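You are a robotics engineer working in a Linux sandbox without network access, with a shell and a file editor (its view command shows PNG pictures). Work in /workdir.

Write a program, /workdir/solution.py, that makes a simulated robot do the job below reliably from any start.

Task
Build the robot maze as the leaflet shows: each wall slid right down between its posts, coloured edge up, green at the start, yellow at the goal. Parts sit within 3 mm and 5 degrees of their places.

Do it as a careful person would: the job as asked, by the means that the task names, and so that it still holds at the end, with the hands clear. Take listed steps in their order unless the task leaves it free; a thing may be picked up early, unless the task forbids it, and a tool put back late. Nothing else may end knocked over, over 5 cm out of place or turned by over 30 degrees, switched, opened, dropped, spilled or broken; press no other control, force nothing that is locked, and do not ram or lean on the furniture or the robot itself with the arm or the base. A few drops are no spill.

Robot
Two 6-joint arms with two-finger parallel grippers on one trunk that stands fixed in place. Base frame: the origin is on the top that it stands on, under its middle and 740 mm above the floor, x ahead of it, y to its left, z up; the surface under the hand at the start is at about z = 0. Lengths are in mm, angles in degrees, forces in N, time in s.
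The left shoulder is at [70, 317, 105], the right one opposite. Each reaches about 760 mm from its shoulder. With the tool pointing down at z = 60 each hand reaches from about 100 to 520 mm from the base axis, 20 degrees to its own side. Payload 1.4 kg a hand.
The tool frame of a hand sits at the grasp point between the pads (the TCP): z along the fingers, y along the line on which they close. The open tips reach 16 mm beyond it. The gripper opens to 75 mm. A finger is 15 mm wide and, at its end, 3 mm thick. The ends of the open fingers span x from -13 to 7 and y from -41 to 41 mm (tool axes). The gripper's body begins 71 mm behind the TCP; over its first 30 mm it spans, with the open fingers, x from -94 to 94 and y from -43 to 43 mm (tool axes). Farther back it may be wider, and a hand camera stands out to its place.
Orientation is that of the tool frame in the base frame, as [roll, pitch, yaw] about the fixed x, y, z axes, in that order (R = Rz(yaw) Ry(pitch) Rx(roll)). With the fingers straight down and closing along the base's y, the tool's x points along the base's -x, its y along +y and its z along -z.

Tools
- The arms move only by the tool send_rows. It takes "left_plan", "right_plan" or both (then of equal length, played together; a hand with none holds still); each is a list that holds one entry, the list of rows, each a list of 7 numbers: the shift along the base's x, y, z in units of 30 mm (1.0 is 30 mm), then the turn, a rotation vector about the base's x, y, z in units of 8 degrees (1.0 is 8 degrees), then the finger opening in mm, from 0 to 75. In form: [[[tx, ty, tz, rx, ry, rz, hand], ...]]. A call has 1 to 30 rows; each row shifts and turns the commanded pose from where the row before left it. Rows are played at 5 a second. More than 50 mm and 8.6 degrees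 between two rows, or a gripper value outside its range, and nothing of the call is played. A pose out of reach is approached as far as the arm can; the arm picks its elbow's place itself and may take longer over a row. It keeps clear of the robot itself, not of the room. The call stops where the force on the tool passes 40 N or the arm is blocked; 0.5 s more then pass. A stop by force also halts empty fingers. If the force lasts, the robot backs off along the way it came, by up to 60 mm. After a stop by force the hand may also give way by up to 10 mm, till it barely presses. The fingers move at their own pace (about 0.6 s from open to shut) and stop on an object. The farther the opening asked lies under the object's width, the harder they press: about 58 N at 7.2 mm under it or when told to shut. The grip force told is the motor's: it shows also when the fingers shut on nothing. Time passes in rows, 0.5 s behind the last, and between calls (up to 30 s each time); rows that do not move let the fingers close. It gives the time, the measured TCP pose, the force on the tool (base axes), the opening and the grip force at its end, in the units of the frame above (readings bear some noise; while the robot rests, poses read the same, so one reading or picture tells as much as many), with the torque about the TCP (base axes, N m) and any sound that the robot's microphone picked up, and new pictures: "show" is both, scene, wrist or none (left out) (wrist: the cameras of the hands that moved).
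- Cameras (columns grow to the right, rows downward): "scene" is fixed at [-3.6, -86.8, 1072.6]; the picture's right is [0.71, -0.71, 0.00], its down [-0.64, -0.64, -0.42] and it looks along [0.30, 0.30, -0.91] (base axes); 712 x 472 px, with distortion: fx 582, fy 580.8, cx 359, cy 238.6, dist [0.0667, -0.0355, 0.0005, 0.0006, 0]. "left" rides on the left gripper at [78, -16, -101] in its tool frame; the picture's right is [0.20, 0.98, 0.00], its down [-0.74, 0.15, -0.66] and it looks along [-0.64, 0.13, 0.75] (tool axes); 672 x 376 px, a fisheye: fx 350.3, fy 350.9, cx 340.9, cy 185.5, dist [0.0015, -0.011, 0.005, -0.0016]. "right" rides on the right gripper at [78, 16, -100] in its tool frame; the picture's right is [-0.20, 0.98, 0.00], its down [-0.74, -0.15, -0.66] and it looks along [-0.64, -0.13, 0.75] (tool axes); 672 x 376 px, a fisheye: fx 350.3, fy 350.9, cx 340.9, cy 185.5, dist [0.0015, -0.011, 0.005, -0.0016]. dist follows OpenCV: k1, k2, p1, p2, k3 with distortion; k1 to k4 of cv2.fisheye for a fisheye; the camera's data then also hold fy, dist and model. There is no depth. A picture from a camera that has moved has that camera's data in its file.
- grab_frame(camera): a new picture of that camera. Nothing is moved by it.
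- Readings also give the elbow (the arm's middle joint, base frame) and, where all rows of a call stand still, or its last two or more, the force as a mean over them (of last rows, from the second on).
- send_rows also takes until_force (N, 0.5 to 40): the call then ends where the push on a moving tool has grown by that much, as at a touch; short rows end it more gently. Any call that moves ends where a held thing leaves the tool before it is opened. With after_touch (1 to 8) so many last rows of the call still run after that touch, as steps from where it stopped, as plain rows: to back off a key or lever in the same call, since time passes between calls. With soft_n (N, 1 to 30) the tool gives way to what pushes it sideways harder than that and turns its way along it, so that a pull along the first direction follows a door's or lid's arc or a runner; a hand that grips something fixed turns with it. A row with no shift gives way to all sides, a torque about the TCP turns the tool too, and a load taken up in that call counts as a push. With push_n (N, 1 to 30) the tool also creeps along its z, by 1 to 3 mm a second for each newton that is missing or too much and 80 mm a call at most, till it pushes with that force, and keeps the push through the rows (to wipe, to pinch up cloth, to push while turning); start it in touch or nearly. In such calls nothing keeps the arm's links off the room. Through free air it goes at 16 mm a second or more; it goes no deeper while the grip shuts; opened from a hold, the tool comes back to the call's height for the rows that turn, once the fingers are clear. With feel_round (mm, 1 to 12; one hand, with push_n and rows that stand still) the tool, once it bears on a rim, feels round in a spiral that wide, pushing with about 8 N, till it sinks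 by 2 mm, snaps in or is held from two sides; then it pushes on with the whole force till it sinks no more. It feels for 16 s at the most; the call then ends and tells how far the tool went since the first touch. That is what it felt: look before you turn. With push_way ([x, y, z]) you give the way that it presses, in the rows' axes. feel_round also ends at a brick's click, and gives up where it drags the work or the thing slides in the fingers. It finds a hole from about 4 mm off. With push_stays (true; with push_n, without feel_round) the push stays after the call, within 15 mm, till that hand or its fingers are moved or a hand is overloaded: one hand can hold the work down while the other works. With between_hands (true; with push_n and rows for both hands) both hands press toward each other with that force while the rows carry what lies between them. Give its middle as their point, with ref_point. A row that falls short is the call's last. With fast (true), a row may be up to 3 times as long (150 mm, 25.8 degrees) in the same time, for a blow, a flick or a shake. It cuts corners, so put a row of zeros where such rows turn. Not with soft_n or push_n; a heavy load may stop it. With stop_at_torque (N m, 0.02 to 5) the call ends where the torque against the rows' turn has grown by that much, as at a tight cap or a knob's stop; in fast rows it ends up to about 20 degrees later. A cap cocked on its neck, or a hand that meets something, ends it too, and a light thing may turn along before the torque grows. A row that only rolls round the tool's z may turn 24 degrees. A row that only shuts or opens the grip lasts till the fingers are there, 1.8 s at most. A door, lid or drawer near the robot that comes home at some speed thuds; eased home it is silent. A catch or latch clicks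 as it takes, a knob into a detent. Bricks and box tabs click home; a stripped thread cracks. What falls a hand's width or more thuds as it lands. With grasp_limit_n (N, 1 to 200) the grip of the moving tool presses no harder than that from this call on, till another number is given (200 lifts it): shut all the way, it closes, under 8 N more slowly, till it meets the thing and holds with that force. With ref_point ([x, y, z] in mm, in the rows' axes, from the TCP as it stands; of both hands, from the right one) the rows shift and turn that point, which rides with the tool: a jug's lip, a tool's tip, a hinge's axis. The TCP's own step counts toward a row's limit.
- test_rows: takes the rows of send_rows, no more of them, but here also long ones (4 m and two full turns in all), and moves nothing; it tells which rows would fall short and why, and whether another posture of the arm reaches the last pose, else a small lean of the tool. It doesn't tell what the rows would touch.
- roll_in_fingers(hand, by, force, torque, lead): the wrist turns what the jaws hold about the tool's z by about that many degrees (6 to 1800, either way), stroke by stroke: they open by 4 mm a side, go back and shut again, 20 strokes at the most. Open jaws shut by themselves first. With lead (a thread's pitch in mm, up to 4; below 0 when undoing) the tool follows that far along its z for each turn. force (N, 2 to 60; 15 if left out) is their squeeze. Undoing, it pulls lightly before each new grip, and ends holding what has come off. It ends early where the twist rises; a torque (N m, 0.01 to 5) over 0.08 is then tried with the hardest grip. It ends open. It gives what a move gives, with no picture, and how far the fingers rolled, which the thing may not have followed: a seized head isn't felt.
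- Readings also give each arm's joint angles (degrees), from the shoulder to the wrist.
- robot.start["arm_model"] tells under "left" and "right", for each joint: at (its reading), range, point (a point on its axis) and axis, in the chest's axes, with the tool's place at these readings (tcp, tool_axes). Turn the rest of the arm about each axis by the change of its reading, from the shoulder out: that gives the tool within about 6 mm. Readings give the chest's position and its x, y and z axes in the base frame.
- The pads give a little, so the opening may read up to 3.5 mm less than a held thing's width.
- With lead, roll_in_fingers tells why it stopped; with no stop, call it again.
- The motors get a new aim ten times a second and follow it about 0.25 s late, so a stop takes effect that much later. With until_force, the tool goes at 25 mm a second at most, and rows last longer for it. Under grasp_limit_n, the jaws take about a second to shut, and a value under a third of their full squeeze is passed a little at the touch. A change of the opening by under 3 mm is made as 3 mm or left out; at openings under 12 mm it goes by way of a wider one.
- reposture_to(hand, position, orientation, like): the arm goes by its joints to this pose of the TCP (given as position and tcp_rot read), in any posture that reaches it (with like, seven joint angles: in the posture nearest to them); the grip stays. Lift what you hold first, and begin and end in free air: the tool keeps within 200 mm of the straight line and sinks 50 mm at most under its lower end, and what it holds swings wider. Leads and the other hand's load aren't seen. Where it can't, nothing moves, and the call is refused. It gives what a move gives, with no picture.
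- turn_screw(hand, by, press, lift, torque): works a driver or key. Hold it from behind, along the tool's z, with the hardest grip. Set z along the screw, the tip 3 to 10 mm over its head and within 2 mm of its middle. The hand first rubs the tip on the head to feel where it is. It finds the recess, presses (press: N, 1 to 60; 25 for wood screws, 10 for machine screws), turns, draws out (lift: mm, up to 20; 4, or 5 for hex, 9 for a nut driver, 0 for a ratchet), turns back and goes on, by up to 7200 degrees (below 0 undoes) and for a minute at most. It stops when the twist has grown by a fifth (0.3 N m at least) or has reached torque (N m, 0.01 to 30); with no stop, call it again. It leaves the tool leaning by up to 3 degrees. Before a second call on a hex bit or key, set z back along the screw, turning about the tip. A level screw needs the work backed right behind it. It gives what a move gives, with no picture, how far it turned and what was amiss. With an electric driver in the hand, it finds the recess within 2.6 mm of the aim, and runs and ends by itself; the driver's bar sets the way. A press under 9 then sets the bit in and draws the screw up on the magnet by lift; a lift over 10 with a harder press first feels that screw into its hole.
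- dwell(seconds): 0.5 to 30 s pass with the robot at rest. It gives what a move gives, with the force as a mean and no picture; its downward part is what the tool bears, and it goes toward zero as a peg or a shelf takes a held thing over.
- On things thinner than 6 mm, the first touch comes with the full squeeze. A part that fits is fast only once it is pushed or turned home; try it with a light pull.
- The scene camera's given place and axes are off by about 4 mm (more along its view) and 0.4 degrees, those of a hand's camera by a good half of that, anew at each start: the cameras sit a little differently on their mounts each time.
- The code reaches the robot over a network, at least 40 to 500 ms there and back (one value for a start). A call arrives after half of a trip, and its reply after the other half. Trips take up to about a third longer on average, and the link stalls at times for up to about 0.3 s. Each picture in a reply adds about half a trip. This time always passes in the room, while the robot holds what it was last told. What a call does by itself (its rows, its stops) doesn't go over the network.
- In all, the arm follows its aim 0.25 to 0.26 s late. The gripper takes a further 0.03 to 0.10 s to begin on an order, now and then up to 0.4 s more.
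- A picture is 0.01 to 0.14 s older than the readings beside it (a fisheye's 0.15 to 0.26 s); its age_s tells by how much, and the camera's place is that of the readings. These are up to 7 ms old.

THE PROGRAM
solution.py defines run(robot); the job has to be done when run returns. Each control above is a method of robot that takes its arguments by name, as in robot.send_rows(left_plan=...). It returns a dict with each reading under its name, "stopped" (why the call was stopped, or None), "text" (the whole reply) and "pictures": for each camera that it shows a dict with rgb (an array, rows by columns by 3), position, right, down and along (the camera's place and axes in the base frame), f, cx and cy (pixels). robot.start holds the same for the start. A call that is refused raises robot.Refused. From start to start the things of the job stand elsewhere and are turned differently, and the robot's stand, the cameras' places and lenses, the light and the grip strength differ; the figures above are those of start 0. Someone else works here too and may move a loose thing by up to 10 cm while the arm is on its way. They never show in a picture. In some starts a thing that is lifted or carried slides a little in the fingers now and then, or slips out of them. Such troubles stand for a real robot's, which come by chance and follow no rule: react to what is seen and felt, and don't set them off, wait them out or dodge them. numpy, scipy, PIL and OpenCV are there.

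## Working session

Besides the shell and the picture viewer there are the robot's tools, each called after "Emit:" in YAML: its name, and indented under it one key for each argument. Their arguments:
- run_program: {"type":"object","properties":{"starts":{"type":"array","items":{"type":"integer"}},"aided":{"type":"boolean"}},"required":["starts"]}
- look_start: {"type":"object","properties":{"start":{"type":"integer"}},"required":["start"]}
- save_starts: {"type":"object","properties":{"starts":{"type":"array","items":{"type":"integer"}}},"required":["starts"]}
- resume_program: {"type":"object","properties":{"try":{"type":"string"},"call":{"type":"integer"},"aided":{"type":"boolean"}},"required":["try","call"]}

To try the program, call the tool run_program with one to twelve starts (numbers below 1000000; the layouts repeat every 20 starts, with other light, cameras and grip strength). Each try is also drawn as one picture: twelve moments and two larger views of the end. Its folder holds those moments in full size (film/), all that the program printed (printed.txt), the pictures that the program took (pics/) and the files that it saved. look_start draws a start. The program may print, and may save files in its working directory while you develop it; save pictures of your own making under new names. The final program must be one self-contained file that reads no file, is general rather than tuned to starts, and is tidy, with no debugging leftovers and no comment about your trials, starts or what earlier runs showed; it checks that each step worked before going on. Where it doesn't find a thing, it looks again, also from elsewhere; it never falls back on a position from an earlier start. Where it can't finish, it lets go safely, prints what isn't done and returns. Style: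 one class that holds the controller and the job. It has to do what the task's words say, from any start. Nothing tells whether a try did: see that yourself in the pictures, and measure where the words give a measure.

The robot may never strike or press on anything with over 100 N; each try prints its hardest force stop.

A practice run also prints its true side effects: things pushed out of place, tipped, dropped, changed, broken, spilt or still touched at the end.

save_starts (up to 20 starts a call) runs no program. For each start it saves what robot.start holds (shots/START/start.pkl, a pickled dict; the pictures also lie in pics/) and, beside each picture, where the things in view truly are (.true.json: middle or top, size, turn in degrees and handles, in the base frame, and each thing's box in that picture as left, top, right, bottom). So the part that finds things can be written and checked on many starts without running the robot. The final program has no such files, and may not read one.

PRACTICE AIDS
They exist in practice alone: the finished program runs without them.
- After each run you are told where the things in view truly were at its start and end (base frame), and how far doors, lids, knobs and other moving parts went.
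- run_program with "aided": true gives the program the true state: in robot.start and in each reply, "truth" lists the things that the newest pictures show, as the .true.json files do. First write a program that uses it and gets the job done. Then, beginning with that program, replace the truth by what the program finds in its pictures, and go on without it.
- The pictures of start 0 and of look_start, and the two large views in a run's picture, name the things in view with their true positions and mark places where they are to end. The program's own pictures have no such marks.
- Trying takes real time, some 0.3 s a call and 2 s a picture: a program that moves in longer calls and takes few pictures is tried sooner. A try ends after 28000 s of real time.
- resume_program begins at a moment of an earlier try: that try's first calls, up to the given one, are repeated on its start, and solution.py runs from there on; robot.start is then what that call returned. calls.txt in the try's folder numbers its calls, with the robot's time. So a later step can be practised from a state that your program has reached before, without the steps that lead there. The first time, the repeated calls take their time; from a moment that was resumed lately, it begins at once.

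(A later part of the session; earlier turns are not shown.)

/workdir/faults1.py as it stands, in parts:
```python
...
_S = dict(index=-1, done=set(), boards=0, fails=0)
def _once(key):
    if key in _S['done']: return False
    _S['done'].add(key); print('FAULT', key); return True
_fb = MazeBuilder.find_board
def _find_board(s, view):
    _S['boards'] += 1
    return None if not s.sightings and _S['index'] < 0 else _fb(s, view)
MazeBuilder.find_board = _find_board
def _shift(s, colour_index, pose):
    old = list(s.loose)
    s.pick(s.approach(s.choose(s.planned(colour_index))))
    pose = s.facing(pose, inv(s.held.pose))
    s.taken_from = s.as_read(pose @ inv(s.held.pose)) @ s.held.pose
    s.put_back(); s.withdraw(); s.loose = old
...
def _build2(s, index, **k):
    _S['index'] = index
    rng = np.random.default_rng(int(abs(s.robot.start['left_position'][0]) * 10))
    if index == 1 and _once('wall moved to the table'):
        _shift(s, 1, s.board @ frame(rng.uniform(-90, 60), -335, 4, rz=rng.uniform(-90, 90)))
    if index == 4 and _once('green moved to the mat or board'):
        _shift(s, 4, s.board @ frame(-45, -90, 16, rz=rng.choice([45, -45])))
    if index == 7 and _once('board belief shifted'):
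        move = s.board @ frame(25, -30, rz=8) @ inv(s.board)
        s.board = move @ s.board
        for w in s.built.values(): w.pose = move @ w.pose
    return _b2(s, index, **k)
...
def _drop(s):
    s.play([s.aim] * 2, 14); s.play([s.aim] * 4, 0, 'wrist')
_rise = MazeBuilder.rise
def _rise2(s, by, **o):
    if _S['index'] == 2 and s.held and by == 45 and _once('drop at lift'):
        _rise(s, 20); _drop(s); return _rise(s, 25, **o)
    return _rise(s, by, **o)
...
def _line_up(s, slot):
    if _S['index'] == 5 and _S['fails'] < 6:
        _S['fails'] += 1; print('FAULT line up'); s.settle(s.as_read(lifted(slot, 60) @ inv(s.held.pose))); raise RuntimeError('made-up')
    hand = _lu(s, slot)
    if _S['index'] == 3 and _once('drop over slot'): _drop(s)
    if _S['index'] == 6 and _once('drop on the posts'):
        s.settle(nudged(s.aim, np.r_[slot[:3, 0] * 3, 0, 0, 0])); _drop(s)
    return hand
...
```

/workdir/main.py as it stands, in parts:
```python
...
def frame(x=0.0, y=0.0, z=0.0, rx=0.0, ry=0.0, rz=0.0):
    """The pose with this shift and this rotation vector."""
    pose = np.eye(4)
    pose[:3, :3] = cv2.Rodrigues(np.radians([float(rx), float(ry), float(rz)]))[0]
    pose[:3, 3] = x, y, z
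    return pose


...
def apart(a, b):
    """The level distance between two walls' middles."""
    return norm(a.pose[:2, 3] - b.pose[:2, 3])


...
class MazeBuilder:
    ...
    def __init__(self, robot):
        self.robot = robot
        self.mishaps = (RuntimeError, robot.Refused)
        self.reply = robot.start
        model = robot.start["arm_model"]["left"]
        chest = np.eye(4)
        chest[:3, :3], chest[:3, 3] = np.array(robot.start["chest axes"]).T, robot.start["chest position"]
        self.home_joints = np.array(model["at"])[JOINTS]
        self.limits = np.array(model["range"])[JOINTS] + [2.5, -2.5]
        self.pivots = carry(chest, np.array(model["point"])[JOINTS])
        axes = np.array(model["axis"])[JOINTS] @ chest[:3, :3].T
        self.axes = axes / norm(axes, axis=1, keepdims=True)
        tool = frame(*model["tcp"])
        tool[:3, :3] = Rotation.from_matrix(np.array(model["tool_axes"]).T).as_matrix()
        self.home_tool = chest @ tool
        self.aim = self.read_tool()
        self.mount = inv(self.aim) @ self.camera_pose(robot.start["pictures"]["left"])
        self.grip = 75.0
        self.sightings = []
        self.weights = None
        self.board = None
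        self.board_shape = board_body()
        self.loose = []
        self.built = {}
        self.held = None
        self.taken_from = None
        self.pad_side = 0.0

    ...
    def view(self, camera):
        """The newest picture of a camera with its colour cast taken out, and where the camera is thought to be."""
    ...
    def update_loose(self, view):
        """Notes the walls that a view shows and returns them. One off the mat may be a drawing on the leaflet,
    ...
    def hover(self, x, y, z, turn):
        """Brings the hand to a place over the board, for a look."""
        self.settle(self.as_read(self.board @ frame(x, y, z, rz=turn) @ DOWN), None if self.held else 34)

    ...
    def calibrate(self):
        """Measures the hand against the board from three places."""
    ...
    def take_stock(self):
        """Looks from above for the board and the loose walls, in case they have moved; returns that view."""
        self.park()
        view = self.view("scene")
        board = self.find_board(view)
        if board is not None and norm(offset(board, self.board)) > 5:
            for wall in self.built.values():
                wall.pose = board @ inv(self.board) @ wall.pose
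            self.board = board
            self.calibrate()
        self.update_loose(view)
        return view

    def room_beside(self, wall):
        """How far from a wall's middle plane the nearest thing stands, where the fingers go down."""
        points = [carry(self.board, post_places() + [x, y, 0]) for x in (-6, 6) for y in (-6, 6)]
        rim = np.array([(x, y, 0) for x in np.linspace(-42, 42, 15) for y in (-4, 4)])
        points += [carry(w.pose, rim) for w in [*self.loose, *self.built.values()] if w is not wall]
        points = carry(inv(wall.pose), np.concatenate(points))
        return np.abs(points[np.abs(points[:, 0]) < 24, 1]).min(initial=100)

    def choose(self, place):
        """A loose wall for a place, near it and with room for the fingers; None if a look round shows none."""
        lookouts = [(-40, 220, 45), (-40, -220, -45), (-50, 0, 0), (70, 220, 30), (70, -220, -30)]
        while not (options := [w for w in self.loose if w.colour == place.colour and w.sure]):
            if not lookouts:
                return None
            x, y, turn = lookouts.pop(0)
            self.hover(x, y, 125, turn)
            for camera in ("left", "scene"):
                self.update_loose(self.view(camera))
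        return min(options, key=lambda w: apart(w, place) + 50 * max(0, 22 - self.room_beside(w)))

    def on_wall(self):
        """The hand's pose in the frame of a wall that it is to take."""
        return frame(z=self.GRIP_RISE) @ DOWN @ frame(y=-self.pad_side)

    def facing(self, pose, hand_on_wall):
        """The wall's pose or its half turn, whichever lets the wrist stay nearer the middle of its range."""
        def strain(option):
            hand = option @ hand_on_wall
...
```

Emit:
run_program:
  starts: [1,4,13]

```text
start 1: the program ran to its end; ended at 1262 s after 426 calls; force stops 0; side effects: none; picture: runs/010_start1/film.png
truly, at the start (base frame, mm): red-topped wall middle [238.0, 506.0, 23.0], turned -90.0 degrees; red-topped wall middle [284.0, 54.0, 23.0], turned -90.0 degrees; red-topped wall middle [330.0, 506.0, 23.0], turned -90.0 degrees; red-topped wall middle [376.0, 54.0, 23.0], turned -90.0 degrees; yellow-topped wall middle [284.0, 506.0, 23.0], turned -90.0 degrees; green-topped wall middle [330.0, 54.0, 23.0], turned -90.0 degrees; red-topped wall middle [376.0, 506.0, 23.0], turned -90.0 degrees; red-topped wall middle [422.0, 506.0, 23.0], turned -90.0 degrees; red-topped wall middle [238.0, 54.0, 23.0], turned -90.0 degrees; red-topped wall middle [422.0, 54.0, 23.0], turned -90.0 degrees; red scrap tray middle [315.0, -185.0, 13.0], turned -90.0 degrees; new servo middle [275.0, -470.0, 24.0], turned -82.0 degrees; leaflet middle [587.0, -450.0, 133.0], turned -90.0 degrees; burnt servo middle [405.0, -565.0, 24.0], turned -102.0 degrees; scanner head middle [284.0, -565.0, 19.0], turned -75.0 degrees
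truly, at the end (base frame, mm): red-topped wall middle [238.0, 502.0, 23.0], turned -90.0 degrees; red-topped wall middle [285.0, 145.0, 28.0], turned 0.0 degrees; red-topped wall middle [375.0, 415.0, 28.0], turned -180.0 degrees; red-topped wall middle [375.0, 226.0, 30.0], turned -5.0 degrees; yellow-topped wall middle [420.0, 190.0, 28.0], turned 90.0 degrees; green-topped wall middle [285.0, 415.0, 28.0], turned 0.0 degrees; red-topped wall middle [420.0, 370.0, 28.0], turned -90.0 degrees; red-topped wall middle [420.0, 280.0, 28.0], turned 90.0 degrees; red-topped wall middle [240.0, 190.0, 28.0], turned -90.0 degrees; red-topped wall middle [344.0, -52.0, 16.0], turned -118.0 degrees; red scrap tray middle [315.0, -185.0, 13.0], turned -90.0 degrees; new servo middle [275.0, -470.0, 24.0], turned -82.0 degrees; leaflet middle [587.0, -450.0, 133.0], turned -90.0 degrees; burnt servo middle [405.0, -565.0, 24.0], turned -102.0 degrees; scanner head middle [284.0, -565.0, 19.0], turned -75.0 degrees
                                                                                                                                                                                                                                                                                                                                                                                                                                                                                                                                                                                                                                                                                                                                                                                                                                                                                                                                                                                                                                                                                                                                                                                                                                                                                                                                                                                                                               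                                                                                                                                                                                                                                                                                                                                                                                                                                                                                                                                                                                                                                                                                                                                                                                                                                                                                                                                                                                                                                                                                                                                                    
real 633 cpu 83

start 4: the program ran to its end; ended at 65 s after 25 calls; force stops 0; side effects: none; picture: runs/010_start4/film.png
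truly, at the start (base frame, mm): red-topped wall middle [238.0, 506.0, 23.0], turned -90.0 degrees; red-topped wall middle [284.0, 54.0, 23.0], turned -90.0 degrees; red-topped wall middle [330.0, 506.0, 23.0], turned -90.0 degrees; red-topped wall middle [376.0, 54.0, 23.0], turned -90.0 degrees; yellow-topped wall middle [284.0, 506.0, 23.0], turned -90.0 degrees; green-topped wall middle [330.0, 54.0, 23.0], turned -90.0 degrees; red-topped wall middle [376.0, 506.0, 23.0], turned -90.0 degrees; red-topped wall middle [422.0, 506.0, 23.0], turned -90.0 degrees; red-topped wall middle [238.0, 54.0, 23.0], turned -90.0 degrees; red-topped wall middle [422.0, 54.0, 23.0], turned -90.0 degrees; red scrap tray middle [315.0, -185.0, 13.0], turned -90.0 degrees; new servo middle [275.0, -470.0, 24.0], turned -82.0 degrees; leaflet middle [587.0, -450.0, 133.0], turned -90.0 degrees; burnt servo middle [405.0, -565.0, 24.0], turned -102.0 degrees; scanner head middle [284.0, -565.0, 19.0], turned -75.0 degrees
truly, at the end (base frame, mm): red-topped wall middle [238.0, 506.0, 23.0], turned -90.0 degrees; red-topped wall middle [284.0, 54.0, 23.0], turned -90.0 degrees; red-topped wall middle [330.0, 506.0, 23.0], turned -90.0 degrees; red-topped wall middle [376.0, 54.0, 23.0], turned -90.0 degrees; yellow-topped wall middle [420.0, 190.0, 28.0], turned 90.0 degrees; green-topped wall middle [330.0, 54.0, 23.0], turned -90.0 degrees; red-topped wall middle [376.0, 506.0, 23.0], turned -90.0 degrees; red-topped wall middle [422.0, 506.0, 23.0], turned -90.0 degrees; red-topped wall middle [238.0, 54.0, 23.0], turned -90.0 degrees; red-topped wall middle [422.0, 54.0, 23.0], turned -90.0 degrees; red scrap tray middle [315.0, -185.0, 13.0], turned -90.0 degrees; new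 servo middle [275.0, -470.0, 24.0], turned -82.0 degrees; leaflet middle [587.0, -450.0, 133.0], turned -90.0 degrees; burnt servo middle [405.0, -565.0, 24.0], turned -102.0 degrees; scanner head middle [284.0, -565.0, 19.0], turned -75.0 degrees
                                                                                                                                                                                                                                                                                                                                                                                                                                                                                                                                                                                                                                                                                                                                                                                                                                                                                                                                                                                                                                                                                                                                                                                                                                                                                                                                                                                                                                                                                                                                                                                                                                                                                                                                                                                                                                                                                                                                                                                                                                                                                                                                                                                                                                       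                                                                                                                                                                                                                                                                                                                                              
real 42 cpu 4

start 13: the program ran to its end; ended at 1189 s after 444 calls; force stops 0; side effects: none; picture: runs/010_start13/film.png
truly, at the start (base frame, mm): red-topped wall middle [206.0, 510.0, 23.0], turned 96.0 degrees; red-topped wall middle [234.0, 54.0, 23.0], turned -90.0 degrees; red-topped wall middle [280.0, 506.0, 23.0], turned -90.0 degrees; red-topped wall middle [326.0, 54.0, 23.0], turned -90.0 degrees; yellow-topped wall middle [234.0, 506.0, 23.0], turned -90.0 degrees; green-topped wall middle [280.0, 54.0, 23.0], turned -90.0 degrees; red-topped wall middle [326.0, 506.0, 23.0], turned -90.0 degrees; red-topped wall middle [372.0, 506.0, 23.0], turned -90.0 degrees; red-topped wall middle [188.0, 54.0, 23.0], turned -90.0 degrees; red-topped wall middle [372.0, 54.0, 23.0], turned -90.0 degrees; leaflet middle [537.0, -450.0, 133.0], turned -90.0 degrees; red scrap tray middle [265.0, -185.0, 13.0], turned -90.0 degrees; new servo middle [225.0, -470.0, 24.0], turned -82.0 degrees; burnt servo middle [355.0, -565.0, 24.0], turned -102.0 degrees; scanner head middle [234.0, -565.0, 19.0], turned -75.0 degrees
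truly, at the end (base frame, mm): red-topped wall middle [206.0, 510.0, 23.0], turned 96.0 degrees; red-topped wall middle [370.0, 370.0, 28.0], turned 90.0 degrees; red-topped wall middle [326.0, 222.0, 30.0], turned -178.0 degrees; red-topped wall middle [370.0, 280.0, 28.0], turned -90.0 degrees; yellow-topped wall middle [370.0, 190.0, 28.0], turned 90.0 degrees; green-topped wall middle [235.0, 415.0, 28.0], turned 0.0 degrees; red-topped wall middle [190.0, 280.0, 28.0], turned 90.0 degrees; red-topped wall middle [235.0, 145.0, 28.0], turned -180.0 degrees; red-topped wall middle [325.0, 415.0, 28.0], turned 0.0 degrees; red-topped wall middle [297.0, -55.0, 16.0], turned -14.0 degrees; leaflet middle [537.0, -450.0, 133.0], turned -90.0 degrees; red scrap tray middle [265.0, -185.0, 13.0], turned -90.0 degrees; new servo middle [225.0, -470.0, 24.0], turned -82.0 degrees; burnt servo middle [355.0, -565.0, 24.0], turned -102.0 degrees; scanner head middle [234.0, -565.0, 19.0], turned -75.0 degrees
                                                                                                                                                                                                                                                                                                                                                                                                                                                                                                                                                                                                                                                                                                                                                                                                                                                                                                                                                                                                                                                                                                                                                                                                                                                                                                                                                                                                                                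                                                                                                                                                                                                                                                                                                                                                                                                                                                                                                                                                                                                                                                                                                                                                                                                                                                                                                                                                                                                                                                                                                                                                   
real 580 cpu 79
```

```bash
cd /workdir && for s in 1 4 13; do echo "== $s"; grep -E "^(FAULT|Wall|wall|Stopped|Standing|Not done|The maze|  walls|  board|  pick|  in place)" runs/010_start$s/printed.txt | cut -c1-190 | sed 's/np.float64//g' | head -75; done
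```

```text
== 1
  walls [('r', 426, 514, 90), ('r', 380, 514, 90), ('r', 334, 514, 90), ('r', 242, 514, 90), ('r', 425, 61, 90), ('r', 379, 62, 90), ('r', 287, 61, 90), ('r', 241, 61, 90), ('g', 333, 62, 90
wall 0 t 18.3 {}
  pick yellow [287.3 513.1  24.   -0.   -0.   88.8] moved 2.8 room 43
  in place left [0.68 0.26 0.07 0.92 1.36 0.43] 0.98
FAULT wall moved to the table
  pick red [416.7  54.3  22.8  -0.    0.   88. ] moved 11.2 room 43
wall 1 t 91.0 {}
Wall 2: the wall is no longer where it was.
  board [334.  288.5  12.   -0.    0.   -0. ] [(1.0), (0.98)]
  walls [('r', 426, 514, 90), ('r', 380, 514, 90), ('r', 334, 514, 90), ('r', 242, 514, 90), ('r', 379, 62, 90), ('r', 287, 61, 90), ('r', 344, -45, 62), ('r', 241, 61, 90), ('g', 333, 62, 9
  in place left None 0.03
  pick red [426.2 514.9  25.3   0.1  -0.   90.1] moved 1.2 room 43
  in place left [0.47 0.3  0.67 1.12 1.04 0.58] 0.96
wall 2 t 173.9 {}
  pick red [379.8 514.6  25.1   0.1  -0.   90. ] moved 2.9 room 43
FAULT drop at lift
  in place left [-0.3  -0.25 -0.91  0.17 -0.4   0.26] 0.99
wall 3 t 216.8 {}
  pick red [333.9 515.5  24.7   0.1  -0.   89.8] moved 6.0 room 89
FAULT drop over slot
Wall 4: the wall has left the fingers.
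  board [334.2 288.7  12.   -0.    0.   -0.1] [(0.96), (0.96)]
  walls [('r', 380, 426, -180), ('r', 242, 514, 90), ('r', 379, 62, 90), ('r', 287, 61, 90), ('r', 344, -45, 62), ('r', 241, 61, 90), ('g', 333, 62, 90)]
  in place left [-0.25  0.62 -0.09 -1.05  0.4   0.1 ] 0.99
FAULT green moved to the mat or board
  pick green [334.1  59.5  22.8   0.   -0.   90. ] moved 2.2 room 42
wall 4 t 295.7 {}
Wall 5: the wall is no longer where it was.
  board [334.2 288.6  12.   -0.    0.   -0.1] [(1.0), (1.0)]
  walls [('r', 242, 514, 90), ('r', 379, 62, 90), ('r', 287, 61, 90), ('r', 344, -45, 62), ('r', 241, 61, 90), ('g', 292, 200, 135)]
  in place left None 0.02
  pick green [291.  197.8  27.1   0.2   0.4 134.9] moved 2.1 room 54
  in place left [-0.28  0.67  0.48 -0.54  0.68  0.33] 0.98
wall 5 t 356.4 {}
  pick red [241.7 515.4  23.8   0.1  -0.   90. ] moved 1.4 room 100
FAULT line up
Wall 6: made-up.
FAULT line up
Wall 6: made-up.
FAULT line up
Wall 6: made-up.
  board [334.2 288.6  12.   -0.    0.   -0.1] [(1.0), (1.0)]
  walls [('r', 379, 62, 90), ('r', 287, 61, 90), ('r', 344, -45, 62), ('r', 241, 61, 90)]
FAULT line up
Wall 6: made-up.
  board [334.3 288.7  12.   -0.    0.   -0.1] [(1.0), (1.0)]
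  walls [('r', 379, 62, 90), ('r', 287, 61, 90), ('r', 344, -45, 62), ('r', 241, 61, 90)]
FAULT line up
Wall 6: made-up.
  board [334.3 288.7  12.   -0.    0.   -0.1] [(1.0), (1.0)]
  walls [('r', 379, 62, 90), ('r', 287, 61, 90), ('r', 344, -45, 62), ('r', 241, 61, 90)]
FAULT line up
Wall 6: made-up.
wall 6 t 436.6 {}
  pick red [380.2  60.8  24.2  -0.    0.   90.1] moved 1.4 room 88
FAULT drop on the posts
Wall 7: the wall has left the fingers.
  board [334.3 288.9  12.   -0.    0.   -0. ] [(0.97), (0.97)]
  walls [('r', 242, 512, 90), ('r', 373, 220, 178), ('r', 287, 61, 90), ('r', 344, -45, 62), ('r', 241, 61, 90)]
  in place left None 0.02
Wall 7: the wall is no longer where it was.
  board [334.3 288.9  12.   -0.    0.   -0. ] [(0.98), (0.98)]
  walls [('r', 242, 512, 90), ('r', 373, 220, 178), ('r', 287, 61, 90), ('r', 344, -45, 62), ('r', 241, 61, 90)]
  in place left None 0.02
  pick red [375.4 222.5  20.1  -0.   -0.1 175.6] moved 3.1 room 100
Wall 7: the fingers did not get down beside the wall.
  board [334.3 289.   12.   -0.    0.   -0. ] [(0.97), (0.97)]
  walls [('r', 242, 512, 90), ('r', 373, 221, 179), ('r', 287, 61, 90), ('r', 344, -45, 62), ('r', 241, 61, 90)]
  in place left None 0.02
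Wall 7: the wall is no longer where it was.
  board [334.3 289.   12.   -0.    0.   -0. ] [(0.97), (0.97)]
  walls [('r', 242, 512, 90), ('r', 373, 221, 178), ('r', 287, 61, 90), ('r', 344, -45, 62), ('r', 241, 61, 90)]
  in place left None 0.01
  pick red [375.4 222.   20.7  -0.   -0.1 175.8] moved 2.8 room 100
Wall 7: the fingers did not get down beside the wall.
== 4
  walls [('r', 412, 509, 90), ('r', 366, 508, 90), ('r', 320, 509, 90), ('r', 229, 509, 90), ('r', 413, 59, 90), ('r', 367, 59, 90), ('r', 276, 58, 90), ('r', 230, 59, 90), ('g', 322, 59, 90
wall 0 t 15.8 {}
  pick yellow [285.1 524.9  22.9  -0.    0.   91.2] moved 17.6 room 31
  in place left [0.56 0.31 0.14 0.42 1.13 0.54] 0.97
FAULT wall moved to the table
Stopped: the wall is no longer where it was.
Not done: the red wall at (90, 0) of step 2; the red wall at (90, 90) of step 2; the red wall at (45, 135) of step 3; the green wall at (-45, 135) of step 3; the red wall at (-45, 45) of ste
== 13
  walls [('r', 371, 510, 90), ('r', 325, 509, 90), ('r', 279, 510, 90), ('r', 205, 515, 97), ('r', 370, 56, 90), ('r', 323, 56, 90), ('r', 231, 56, 90), ('r', 185, 57, 90), ('g', 277, 57, 90
wall 0 t 16.7 {}
Wall 1: the wall is no longer where it was.
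  board [277.9 283.3  12.   -0.    0.   -0.2] [(1.0), (0.43)]
  walls [('r', 371, 510, 90), ('r', 325, 509, 90), ('r', 279, 510, 90), ('r', 205, 514, 97), ('r', 370, 56, 90), ('r', 323, 56, 90), ('r', 231, 57, 90), ('r', 185, 56, 91), ('g', 277, 57, 90
  in place left None 0.15
  pick yellow [232.3 510.6  22.   -0.1  -0.   89.7] moved 2.0 room 10
  in place left [0.83 0.38 0.61 1.08 1.12 0.24] 0.98
FAULT wall moved to the table
  pick red [369.6  56.6  22.3   0.   -0.   89.8] moved 0.5 room 43
wall 1 t 116.5 {}
Wall 2: the wall is no longer where it was.
  board [277.9 283.4  12.   -0.    0.   -0.2] [(1.0), (1.0)]
  walls [('r', 371, 510, 90), ('r', 325, 509, 90), ('r', 279, 510, 90), ('r', 205, 514, 97), ('r', 323, 56, 90), ('r', 231, 57, 90), ('r', 185, 56, 91), ('r', 292, -53, 165), ('g', 277, 57, 
  in place left None 0.15
  pick red [324.   55.9  21.9   0.   -0.   89.8] moved 0.7 room 43
  in place left [0.54 0.23 0.44 0.99 1.04 0.5 ] 0.97
wall 2 t 169.7 {}
  pick red [231.7  56.2  23.4   0.    0.   89.7] moved 1.1 room 42
FAULT drop at lift
  in place left [-0.26 -0.24 -0.66  0.07 -0.51  0.36] 0.98
wall 3 t 210.1 {}
  pick red [185.2  56.9  25.2  -0.    0.   89.8] moved 0.7 room 88
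FAULT drop over slot
Wall 4: the wall has left the fingers.
  board [278.  283.5  12.    0.   -0.   -0.2] [(0.96), (0.96)]
  walls [('r', 371, 510, 90), ('r', 325, 509, 90), ('r', 279, 510, 90), ('r', 325, 421, -180), ('r', 205, 514, 96), ('r', 292, -53, 165), ('g', 277, 56, 90)]
  in place left [-0.09  0.08  0.69 -0.99  0.79  0.48] 0.99
FAULT green moved to the mat or board
  pick green [278.   55.9  22.5   0.   -0.   89.8] moved 0.9 room 100
wall 4 t 288.4 {}
Wall 5: the wall is no longer where it was.
  board [278.1 283.4  12.   -0.    0.   -0.2] [(0.99), (0.99)]
  walls [('r', 371, 510, 90), ('r', 325, 509, 90), ('r', 279, 510, 90), ('r', 205, 514, 97), ('r', 292, -53, 165), ('g', 233, 195, 44)]
  in place left None 0.02
  pick green [233.5 194.2  26.2  -0.   -0.1  44.3] moved 1.1 room 55
  in place left [-0.42  0.22  0.88 -0.59  0.8   0.66] 0.99
wall 5 t 337.3 {}
  pick red [278.6 510.   23.3   0.   -0.   89.8] moved 0.3 room 10
FAULT line up
Wall 6: made-up.
FAULT line up
Wall 6: made-up.
FAULT line up
Wall 6: made-up.
  board [278.1 283.5  12.    0.    0.   -0.2] [(0.99), (0.99)]
  walls [('r', 371, 510, 90), ('r', 325, 509, 90), ('r', 205, 514, 97), ('r', 292, -53, 165)]
FAULT line up
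Wall 6: made-up.
  board [278.1 283.5  12.   -0.    0.   -0.2] [(1.0), (1.0)]
  walls [('r', 371, 509, 90), ('r', 325, 509, 90), ('r', 205, 514, 97), ('r', 292, -53, 165)]
FAULT line up
Wall 6: made-up.
  board [278.  283.5  12.   -0.    0.   -0.2] [(1.0), (1.0)]
  walls [('r', 371, 509, 90), ('r', 325, 509, 90), ('r', 205, 514, 96), ('r', 292, -53, 165)]
FAULT line up
Wall 6: made-up.
wall 6 t 406.7 {}
Wall 7: the wall is no longer where it was.
  board [278.  283.4  12.   -0.    0.   -0.2] [(1.0), (1.0)]
  walls [('r', 371, 510, 90), ('r', 325, 509, 90), ('r', 279, 508, 90), ('r', 205, 514, 96), ('r', 292, -53, 165)]
  in place left None 0.01
  pick red [278.7 508.5  23.5   0.   -0.   90.3] moved 0.6 room 28
FAULT drop on the posts
Wall 7: the wall has left the fingers.
  board [278.1 283.3  12.    0.    0.   -0.2] [(0.91), (0.91)]
  walls [('r', 371, 510, 90), ('r', 325, 509, 90), ('r', 205, 514, 97), ('r', 321, 210, 6), ('r', 292, -53, 165)]
  in place left None 0.03
Wall 7: the wall is no longer where it was.
  board [278.1 283.3  12.    0.    0.   -0.2] [(0.91), (0.91)]
  walls [('r', 371, 509, 90), ('r', 325, 510, 90), ('r', 205, 514, 97), ('r', 321, 210, 6), ('r', 292, -53, 165)]
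  in place left None 0.02
Wall 7: the wall is no longer where it was.
  board [278.1 283.3  12.    0.    0.   -0.2] [(0.9), (0.9)]
  walls [('r', 371, 510, 90), ('r', 325, 509, 90), ('r', 205, 514, 97), ('r', 321, 210, 6), ('r', 292, -53, 165)]
```

View /workdir/runs/010_start1/film.png

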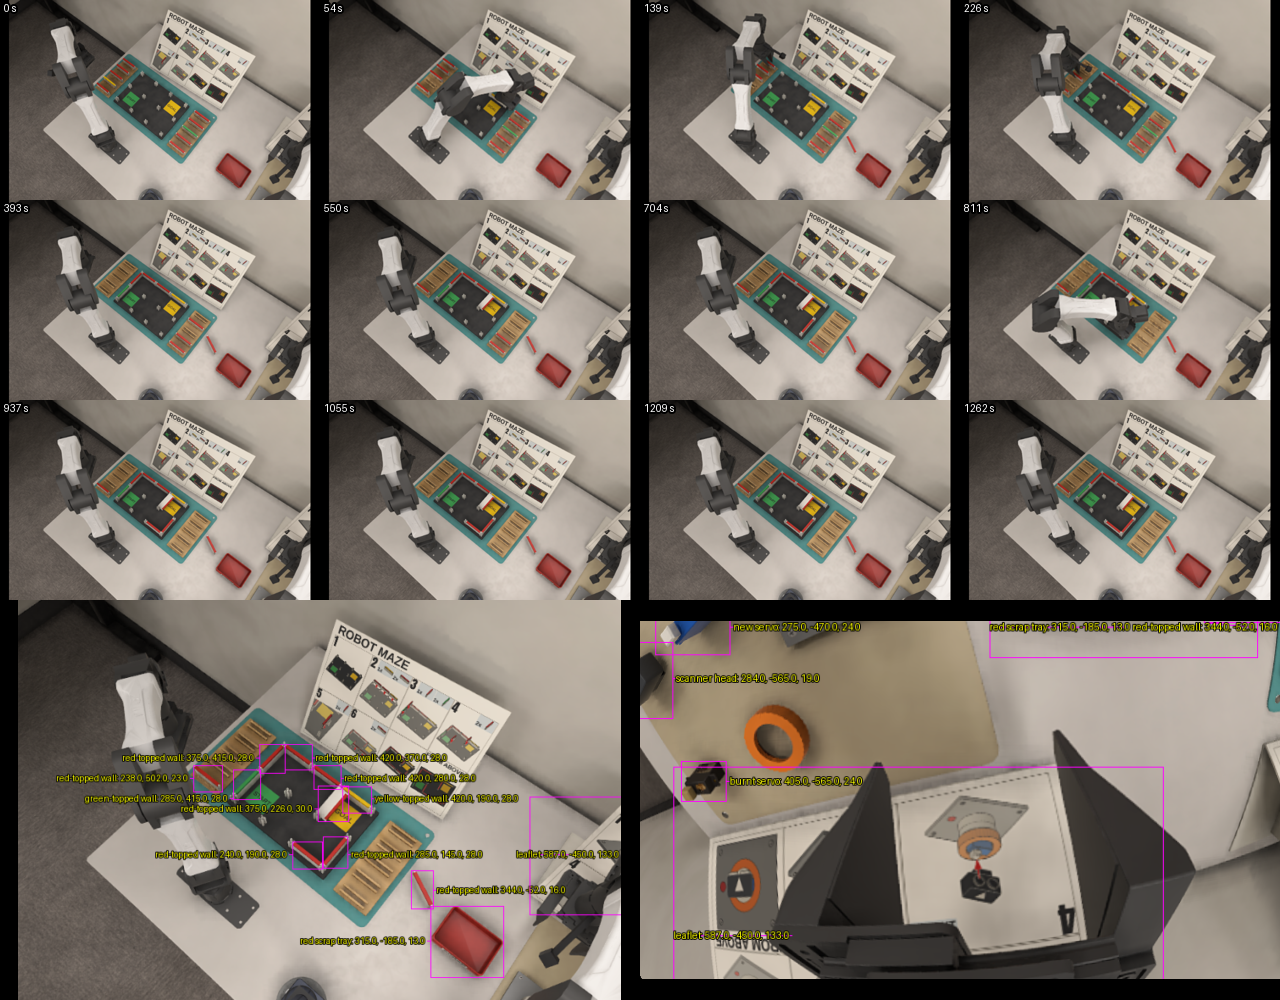

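```bash
cd /workdir && python - <<'E'
s=open('main.py').read()
def rep(a,b):
    global s
    assert s.count(a)==1,a
    s=s.replace(a,b)
old=s[s.index('    def choose(self'):s.index('    def on_wall')]
rep(old,'''    def choose(self, place):
        """A loose wall for a place: near it, with room for the fingers and seldom tried before.
        None if a look round shows none."""
        def tries(wall):
            return sum(apart(wall, w) < 20 for w in self.tried)

        lookouts = [(-40, 220, 45), (-40, -220, -45), (-50, 0, 0), (70, 220, 30), (70, -220, -30)]
        while not (options := [w for w in self.loose if w.colour == place.colour and w.sure and tries(w) < 5]):
            if not lookouts:
                return None
            x, y, turn = lookouts.pop(0)
            self.hover(x, y, 125, turn)
            for camera in ("left", "scene"):
                self.update_loose(self.view(camera))
        self.tried.append(min(options, key=lambda w: apart(w, place) + 50 * max(0, 22 - self.room_beside(w))
                              + 500 * tries(w)))
        return self.tried[-1]

''')
rep('''        self.loose = []
        self.built''','''        self.loose = []
        self.tried = []
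        self.built''')
rep('''            self.board = board
            self.calibrate()''','''            self.board, self.loose = board, []
            self.calibrate()''')
open('main.py','w').write(s)
s=open('faults1.py').read()
s=s.replace("    if _S['index'] == 6 and _once('drop on the posts'):","    if False:")
s=s.replace("return None if not s.sightings and _S['index'] < 0 else _fb(s, view)","return _fb(s, view)")
s=s.replace("_shift(s, 1, s.board @ frame(rng.uniform(-90, 60), -335, 4, rz=rng.uniform(-90, 90)))","_shift(s, 1, s.board @ frame(rng.uniform(-90, 80), -335, 4, rz=rng.uniform(-90, 90)))")
s=s.replace("    if index == 7 and","    if index == 2 and _once('wall moved toward the robot'):\n        _shift(s, 2, s.board @ frame(-175, rng.choice([-225, 225]), 4, rz=rng.uniform(-90, 90)))\n    if index == 7 and")
s=s.replace("_S['index'] == 2 and s.held and by == 45 and _once('drop at lift')","_S['index'] == 6 and s.held and by == 45 and _once('drop at lift')").replace("_rise(s, 20); _drop(s); return _rise(s, 25, **o)","_rise(s, 28); _drop(s); return _rise(s, 17, **o)")
s=s.replace("_S['index'] == 5 and _S['fails'] < 6","_S['index'] == 5 and _S['fails'] < 0")
open('faults1.py','w').write(s)
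E
cat main.py devtail.py faults1.py > solution.py; python -c "import solution"
```

```text
(no output)
```

Emit:
run_program:
  starts: [1,4,13,7]

```text
start 1: the program ran to its end; ended at 736 s after 270 calls; force stops 0; side effects: none; picture: runs/011_start1/film.png
truly, at the start (base frame, mm): red-topped wall middle [238.0, 506.0, 23.0], turned -90.0 degrees; red-topped wall middle [284.0, 54.0, 23.0], turned -90.0 degrees; red-topped wall middle [330.0, 506.0, 23.0], turned -90.0 degrees; red-topped wall middle [376.0, 54.0, 23.0], turned -90.0 degrees; yellow-topped wall middle [284.0, 506.0, 23.0], turned -90.0 degrees; green-topped wall middle [330.0, 54.0, 23.0], turned -90.0 degrees; red-topped wall middle [376.0, 506.0, 23.0], turned -90.0 degrees; red-topped wall middle [422.0, 506.0, 23.0], turned -90.0 degrees; red-topped wall middle [238.0, 54.0, 23.0], turned -90.0 degrees; red-topped wall middle [422.0, 54.0, 23.0], turned -90.0 degrees; red scrap tray middle [315.0, -185.0, 13.0], turned -90.0 degrees; new servo middle [275.0, -470.0, 24.0], turned -82.0 degrees; leaflet middle [587.0, -450.0, 133.0], turned -90.0 degrees; burnt servo middle [405.0, -565.0, 24.0], turned -102.0 degrees; scanner head middle [284.0, -565.0, 19.0], turned -75.0 degrees
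truly, at the end (base frame, mm): red-topped wall middle [375.0, 415.0, 28.0], turned -180.0 degrees; red-topped wall middle [375.0, 235.0, 28.0], turned 0.0 degrees; red-topped wall middle [420.0, 370.0, 28.0], turned -90.0 degrees; red-topped wall middle [240.0, 280.0, 28.0], turned -90.0 degrees; yellow-topped wall middle [420.0, 190.0, 28.0], turned 90.0 degrees; green-topped wall middle [285.0, 415.0, 28.0], turned 0.0 degrees; red-topped wall middle [285.0, 325.0, 28.0], turned -180.0 degrees; red-topped wall middle [420.0, 280.0, 28.0], turned 90.0 degrees; red-topped wall middle [285.0, 145.0, 28.0], turned 0.0 degrees; red-topped wall middle [240.0, 190.0, 28.0], turned -90.0 degrees; red scrap tray middle [315.0, -185.0, 13.0], turned -90.0 degrees; new servo middle [275.0, -470.0, 24.0], turned -82.0 degrees; leaflet middle [587.0, -450.0, 133.0], turned -90.0 degrees; burnt servo middle [405.0, -565.0, 24.0], turned -102.0 degrees; scanner head middle [284.0, -565.0, 19.0], turned -75.0 degrees
                                                                                                                                                                                                                                                                                                                                                                                                                                                                                                                                                                                                                                                                                                                                                                                                                                                                                                                                                                                                                                                                                                                                                                                                                                                                                                                                                                                                                                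                                                                                                                                                                                                                                                                                                                                                                                                                                                                                                                                                                                                                                                                                                                                                                                                                                                                                                                                                                                                                                                                                                                                                   
real 366 cpu 44

start 4: the program ran to its end; ended at 97 s after 61 calls; force stops 0; side effects: none; picture: runs/011_start4/film.png
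truly, at the start (base frame, mm): red-topped wall middle [238.0, 506.0, 23.0], turned -90.0 degrees; red-topped wall middle [284.0, 54.0, 23.0], turned -90.0 degrees; red-topped wall middle [330.0, 506.0, 23.0], turned -90.0 degrees; red-topped wall middle [376.0, 54.0, 23.0], turned -90.0 degrees; yellow-topped wall middle [284.0, 506.0, 23.0], turned -90.0 degrees; green-topped wall middle [330.0, 54.0, 23.0], turned -90.0 degrees; red-topped wall middle [376.0, 506.0, 23.0], turned -90.0 degrees; red-topped wall middle [422.0, 506.0, 23.0], turned -90.0 degrees; red-topped wall middle [238.0, 54.0, 23.0], turned -90.0 degrees; red-topped wall middle [422.0, 54.0, 23.0], turned -90.0 degrees; red scrap tray middle [315.0, -185.0, 13.0], turned -90.0 degrees; new servo middle [275.0, -470.0, 24.0], turned -82.0 degrees; leaflet middle [587.0, -450.0, 133.0], turned -90.0 degrees; burnt servo middle [405.0, -565.0, 24.0], turned -102.0 degrees; scanner head middle [284.0, -565.0, 19.0], turned -75.0 degrees
truly, at the end (base frame, mm): red-topped wall middle [238.0, 506.0, 23.0], turned -90.0 degrees; red-topped wall middle [284.0, 54.0, 23.0], turned -90.0 degrees; red-topped wall middle [330.0, 506.0, 23.0], turned -90.0 degrees; red-topped wall middle [376.0, 54.0, 23.0], turned -90.0 degrees; yellow-topped wall middle [420.0, 190.0, 28.0], turned 91.0 degrees; green-topped wall middle [330.0, 54.0, 23.0], turned -90.0 degrees; red-topped wall middle [376.0, 506.0, 23.0], turned -90.0 degrees; red-topped wall middle [422.0, 506.0, 23.0], turned -90.0 degrees; red-topped wall middle [238.0, 54.0, 23.0], turned -90.0 degrees; red-topped wall middle [404.0, -46.0, 16.0], turned -65.0 degrees; red scrap tray middle [315.0, -185.0, 13.0], turned -90.0 degrees; new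 servo middle [275.0, -470.0, 24.0], turned -82.0 degrees; leaflet middle [587.0, -450.0, 133.0], turned -90.0 degrees; burnt servo middle [405.0, -565.0, 24.0], turned -102.0 degrees; scanner head middle [284.0, -565.0, 19.0], turned -75.0 degrees; leaflet middle [606.0, 233.0, 133.0], turned -91.0 degrees
                                                                                                                                                                                                                                                                                                                                                                                                                                                                                                                                                                                                                                                                                                                                                                                                                                                                                                                                                                                                                                                                                                                                                                                                                                                                                                                                                                                                                                                                                                                                                                                                                                                                                                                                                                                                                                                                                                                                                                                                                                                                                                                                                                           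                                                                                                                                                                                                                                                                                                                                                                                                          
real 53 cpu 7

start 13: the program ran to its end; ended at 610 s after 250 calls; force stops 0; side effects: none; picture: runs/011_start13/film.png
truly, at the start (base frame, mm): red-topped wall middle [206.0, 510.0, 23.0], turned 96.0 degrees; red-topped wall middle [234.0, 54.0, 23.0], turned -90.0 degrees; red-topped wall middle [280.0, 506.0, 23.0], turned -90.0 degrees; red-topped wall middle [326.0, 54.0, 23.0], turned -90.0 degrees; yellow-topped wall middle [234.0, 506.0, 23.0], turned -90.0 degrees; green-topped wall middle [280.0, 54.0, 23.0], turned -90.0 degrees; red-topped wall middle [326.0, 506.0, 23.0], turned -90.0 degrees; red-topped wall middle [372.0, 506.0, 23.0], turned -90.0 degrees; red-topped wall middle [188.0, 54.0, 23.0], turned -90.0 degrees; red-topped wall middle [372.0, 54.0, 23.0], turned -90.0 degrees; leaflet middle [537.0, -450.0, 133.0], turned -90.0 degrees; red scrap tray middle [265.0, -185.0, 13.0], turned -90.0 degrees; new servo middle [225.0, -470.0, 24.0], turned -82.0 degrees; burnt servo middle [355.0, -565.0, 24.0], turned -102.0 degrees; scanner head middle [234.0, -565.0, 19.0], turned -75.0 degrees
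truly, at the end (base frame, mm): red-topped wall middle [325.0, 415.0, 28.0], turned 0.0 degrees; red-topped wall middle [235.0, 325.0, 28.0], turned 0.0 degrees; red-topped wall middle [370.0, 370.0, 28.0], turned -89.0 degrees; red-topped wall middle [325.0, 235.0, 28.0], turned 0.0 degrees; yellow-topped wall middle [370.0, 190.0, 28.0], turned 90.0 degrees; green-topped wall middle [235.0, 415.0, 28.0], turned 0.0 degrees; red-topped wall middle [107.0, 55.0, 17.0], turned 166.0 degrees; red-topped wall middle [190.0, 280.0, 28.0], turned 90.0 degrees; red-topped wall middle [235.0, 145.0, 28.0], turned 0.0 degrees; red-topped wall middle [370.0, 280.0, 28.0], turned -90.0 degrees; leaflet middle [537.0, -450.0, 133.0], turned -90.0 degrees; red scrap tray middle [265.0, -185.0, 13.0], turned -90.0 degrees; new servo middle [225.0, -470.0, 24.0], turned -82.0 degrees; burnt servo middle [355.0, -565.0, 24.0], turned -102.0 degrees; scanner head middle [234.0, -565.0, 19.0], turned -75.0 degrees
                                                                                                                                                                                                                                                                                                                                                                                                                                                                                                                                                                                                                                                                                                                                                                                                                                                                                                                                                                                                                                                                                                                                                                                                                                                                                                                                                                                                                                       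                                                                                                                                                                                                                                                                                                                                                                                                                                                                                                                                                                                                                                                                                                                                                                                                                                                                                                                                                                                                                                                                                                                                            
real 315 cpu 42

start 7: the program ran to its end; ended at 587 s after 238 calls; force stops 0; side effects: none; picture: runs/011_start7/film.png
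truly, at the start (base frame, mm): red-topped wall middle [238.0, 506.0, 23.0], turned -90.0 degrees; red-topped wall middle [284.0, 54.0, 23.0], turned -90.0 degrees; red-topped wall middle [330.0, 506.0, 23.0], turned -90.0 degrees; red-topped wall middle [376.0, 54.0, 23.0], turned -90.0 degrees; yellow-topped wall middle [284.0, 506.0, 23.0], turned -90.0 degrees; green-topped wall middle [330.0, 54.0, 23.0], turned -90.0 degrees; red-topped wall middle [376.0, 506.0, 23.0], turned -90.0 degrees; red-topped wall middle [422.0, 506.0, 23.0], turned -90.0 degrees; red-topped wall middle [238.0, 54.0, 23.0], turned -90.0 degrees; red-topped wall middle [422.0, 54.0, 23.0], turned -90.0 degrees; red scrap tray middle [315.0, -185.0, 13.0], turned -90.0 degrees; new servo middle [275.0, -470.0, 24.0], turned -82.0 degrees; leaflet middle [587.0, -450.0, 133.0], turned -90.0 degrees; burnt servo middle [405.0, -565.0, 24.0], turned -102.0 degrees; scanner head middle [284.0, -565.0, 19.0], turned -75.0 degrees
truly, at the end (base frame, mm): red-topped wall middle [374.0, 415.0, 28.0], turned 180.0 degrees; red-topped wall middle [375.0, 235.0, 28.0], turned 0.0 degrees; red-topped wall middle [420.0, 370.0, 28.0], turned -90.0 degrees; red-topped wall middle [240.0, 280.0, 28.0], turned -90.0 degrees; yellow-topped wall middle [420.0, 190.0, 28.0], turned 90.0 degrees; green-topped wall middle [285.0, 415.0, 28.0], turned 0.0 degrees; red-topped wall middle [285.0, 325.0, 28.0], turned -180.0 degrees; red-topped wall middle [240.0, 190.0, 28.0], turned 90.0 degrees; red-topped wall middle [285.0, 145.0, 28.0], turned 0.0 degrees; red-topped wall middle [420.0, 280.0, 28.0], turned -90.0 degrees; red scrap tray middle [315.0, -185.0, 13.0], turned -90.0 degrees; new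 servo middle [275.0, -470.0, 24.0], turned -82.0 degrees; leaflet middle [587.0, -450.0, 133.0], turned -90.0 degrees; burnt servo middle [405.0, -565.0, 24.0], turned -102.0 degrees; scanner head middle [284.0, -565.0, 19.0], turned -75.0 degrees
                                                                                                                                                                                                                                                                                                                                                                                                                                                                                                                                                                                                                                                                                                                                                                                                                                                                                                                                                                                                                                                                                                                                                                                                                                                                                                                                                                                                                                                                                                                                                                                                                                                                                                                                                                                                                                                                                                                                                                                                                                                                                                                                                                                                                                       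                                                                                                                                                                                                                                                                                                                                            
real 308 cpu 36
```

```bash
cd /workdir && for s in 1 7 13; do echo "== $s"; grep -E "^(FAULT|Wall|Stopped|Standing|Not done|The maze)" runs/011_start$s/printed.txt | cut -c1-150 | uniq -c; done; echo == 4; tail -32 runs/011_start4/printed.txt | cut -c1-220; echo; echo == 13;  awk '/^wall 9 /,0' runs/011_start13/printed.txt | grep -v "call" | cut -c1-200 | head -30
```

```text
== 1
      1 FAULT wall moved to the table
      1 FAULT wall moved toward the robot
      1 FAULT drop over slot
      1 Wall 4: the wall did not enter its grooves.
      1 FAULT green moved to the mat or board
      1 Wall 5: the wall is no longer where it was.
      1 FAULT drop at lift
      1 Wall 7: the wall has left the fingers.
      1 FAULT board belief shifted
      3 Wall 8: the board or the held wall could not be made out.
      2 Wall 10: the wall is no longer where it was.
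      1 The maze is built.
== 7
      1 FAULT wall moved to the table
      1 FAULT wall moved toward the robot
      1 FAULT drop over slot
      1 Wall 4: the wall has left the fingers.
      1 FAULT green moved to the mat or board
      1 Wall 5: the wall is no longer where it was.
      1 FAULT drop at lift
      1 Wall 7: the wall has left the fingers.
      1 FAULT board belief shifted
      3 Wall 8: the board or the held wall could not be made out.
      1 The maze is built.
== 13
      1 FAULT wall moved to the table
      1 FAULT wall moved toward the robot
      1 FAULT drop over slot
      1 Wall 4: the wall has left the fingers.
      1 FAULT green moved to the mat or board
      1 Wall 5: the wall is no longer where it was.
      1 FAULT drop at lift
      1 FAULT board belief shifted
      3 Wall 8: the board or the held wall could not be made out.
      1 Wall 9: the wall is no longer where it was.
      2 Wall 10: no standing red wall was found.
      1 Not done: the red wall at (-90, -90) of step 6.
== 4
  gauge [ 0.32  0.09 22.12  0.37 -0.18  0.19] [0.3, 0.6, 2.4]
   [call 16 send_rows t=47.4]
  held [-1.47  0.09 11.79  0.57 -0.51 -0.01] 0.92 99 True
  gauge [-0.01  0.21  0.07  0.81  0.66  0.46] [3.0, -0.9, 5.8]
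   [call 19 send_rows t=51.4]
  in place left [0.41 0.32 0.51 0.69 1.08 0.7 ] 0.99
FAULT wall moved to the table
   [call 20 send_rows t=55.3]
  pick red [414.1  57.2  23.9  -0.    0.   90.1] moved 2.3 room 43
   [call 21 send_rows t=58.0]
  refit [413.4  58.8  25.6  -0.   -0.1 -89.8] 0.9 143
   [call 25 send_rows t=63.6]
  held [-0.4  -0.13 15.04 -0.03 -1.44  0.05] 0.92 93 True
  grip 7.5 50.9
   [call 26 send_rows t=67.8]
   [call 27 send_rows t=70.4]
   [call 31 send_rows t=75.0]
wall 1 t 77.2 {}
Wall 2: row 1 steps farther than a row can; nothing moved.
Wall 2: row 1 steps farther than a row can; nothing moved.
Wall 2: row 1 steps farther than a row can; nothing moved.
Wall 2: row 1 steps farther than a row can; nothing moved.
Wall 2: row 1 steps farther than a row can; nothing moved.
Wall 2: row 1 steps farther than a row can; nothing moved.
FAULT wall moved toward the robot
Stopped: row 1 steps farther than a row can; nothing moved.
Standing clear: row 1 steps farther than a row can; nothing moved.
Standing clear: row 1 steps farther than a row can; nothing moved.
Standing clear: row 1 steps farther than a row can; nothing moved.
Not done: the red wall at (90, 0) of step 2; the red wall at (90, 90) of step 2; the red wall at (45, 135) of step 3; the green wall at (-45, 135) of step 3; the red wall at (-45, 45) of step 4; the red wall at (45, -45)
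                                                                                                                                                                                                                            
real 53 cpu 7

== 13
wall 9 t 534.3 {}
  walls [('r', 102, 57, 166)]
  walls [('r', 102, 57, 166)]
  walls [('r', 102, 57, 166)]
  walls [('r', 102, 57, 166)]
  walls [('r', 102, 57, 166)]
Wall 10: no standing red wall was found.
  board [278.1 283.3  12.   -0.    0.   -0.2] [np.float64(0.99), np.float64(0.99)]
  walls [('r', 102, 57, 166)]
wall 9 t 567.7 {'look_first': True}
  in place left None 0.01
  walls [('r', 102, 57, 166)]
  walls [('r', 102, 57, 166)]
  walls [('r', 102, 57, 166)]
  walls [('r', 102, 57, 166)]
  walls [('r', 102, 57, 166)]
Wall 10: no standing red wall was found.
Not done: the red wall at (-90, -90) of step 6.
                                                                                                                                                                                                        
real 315 cpu 42
```

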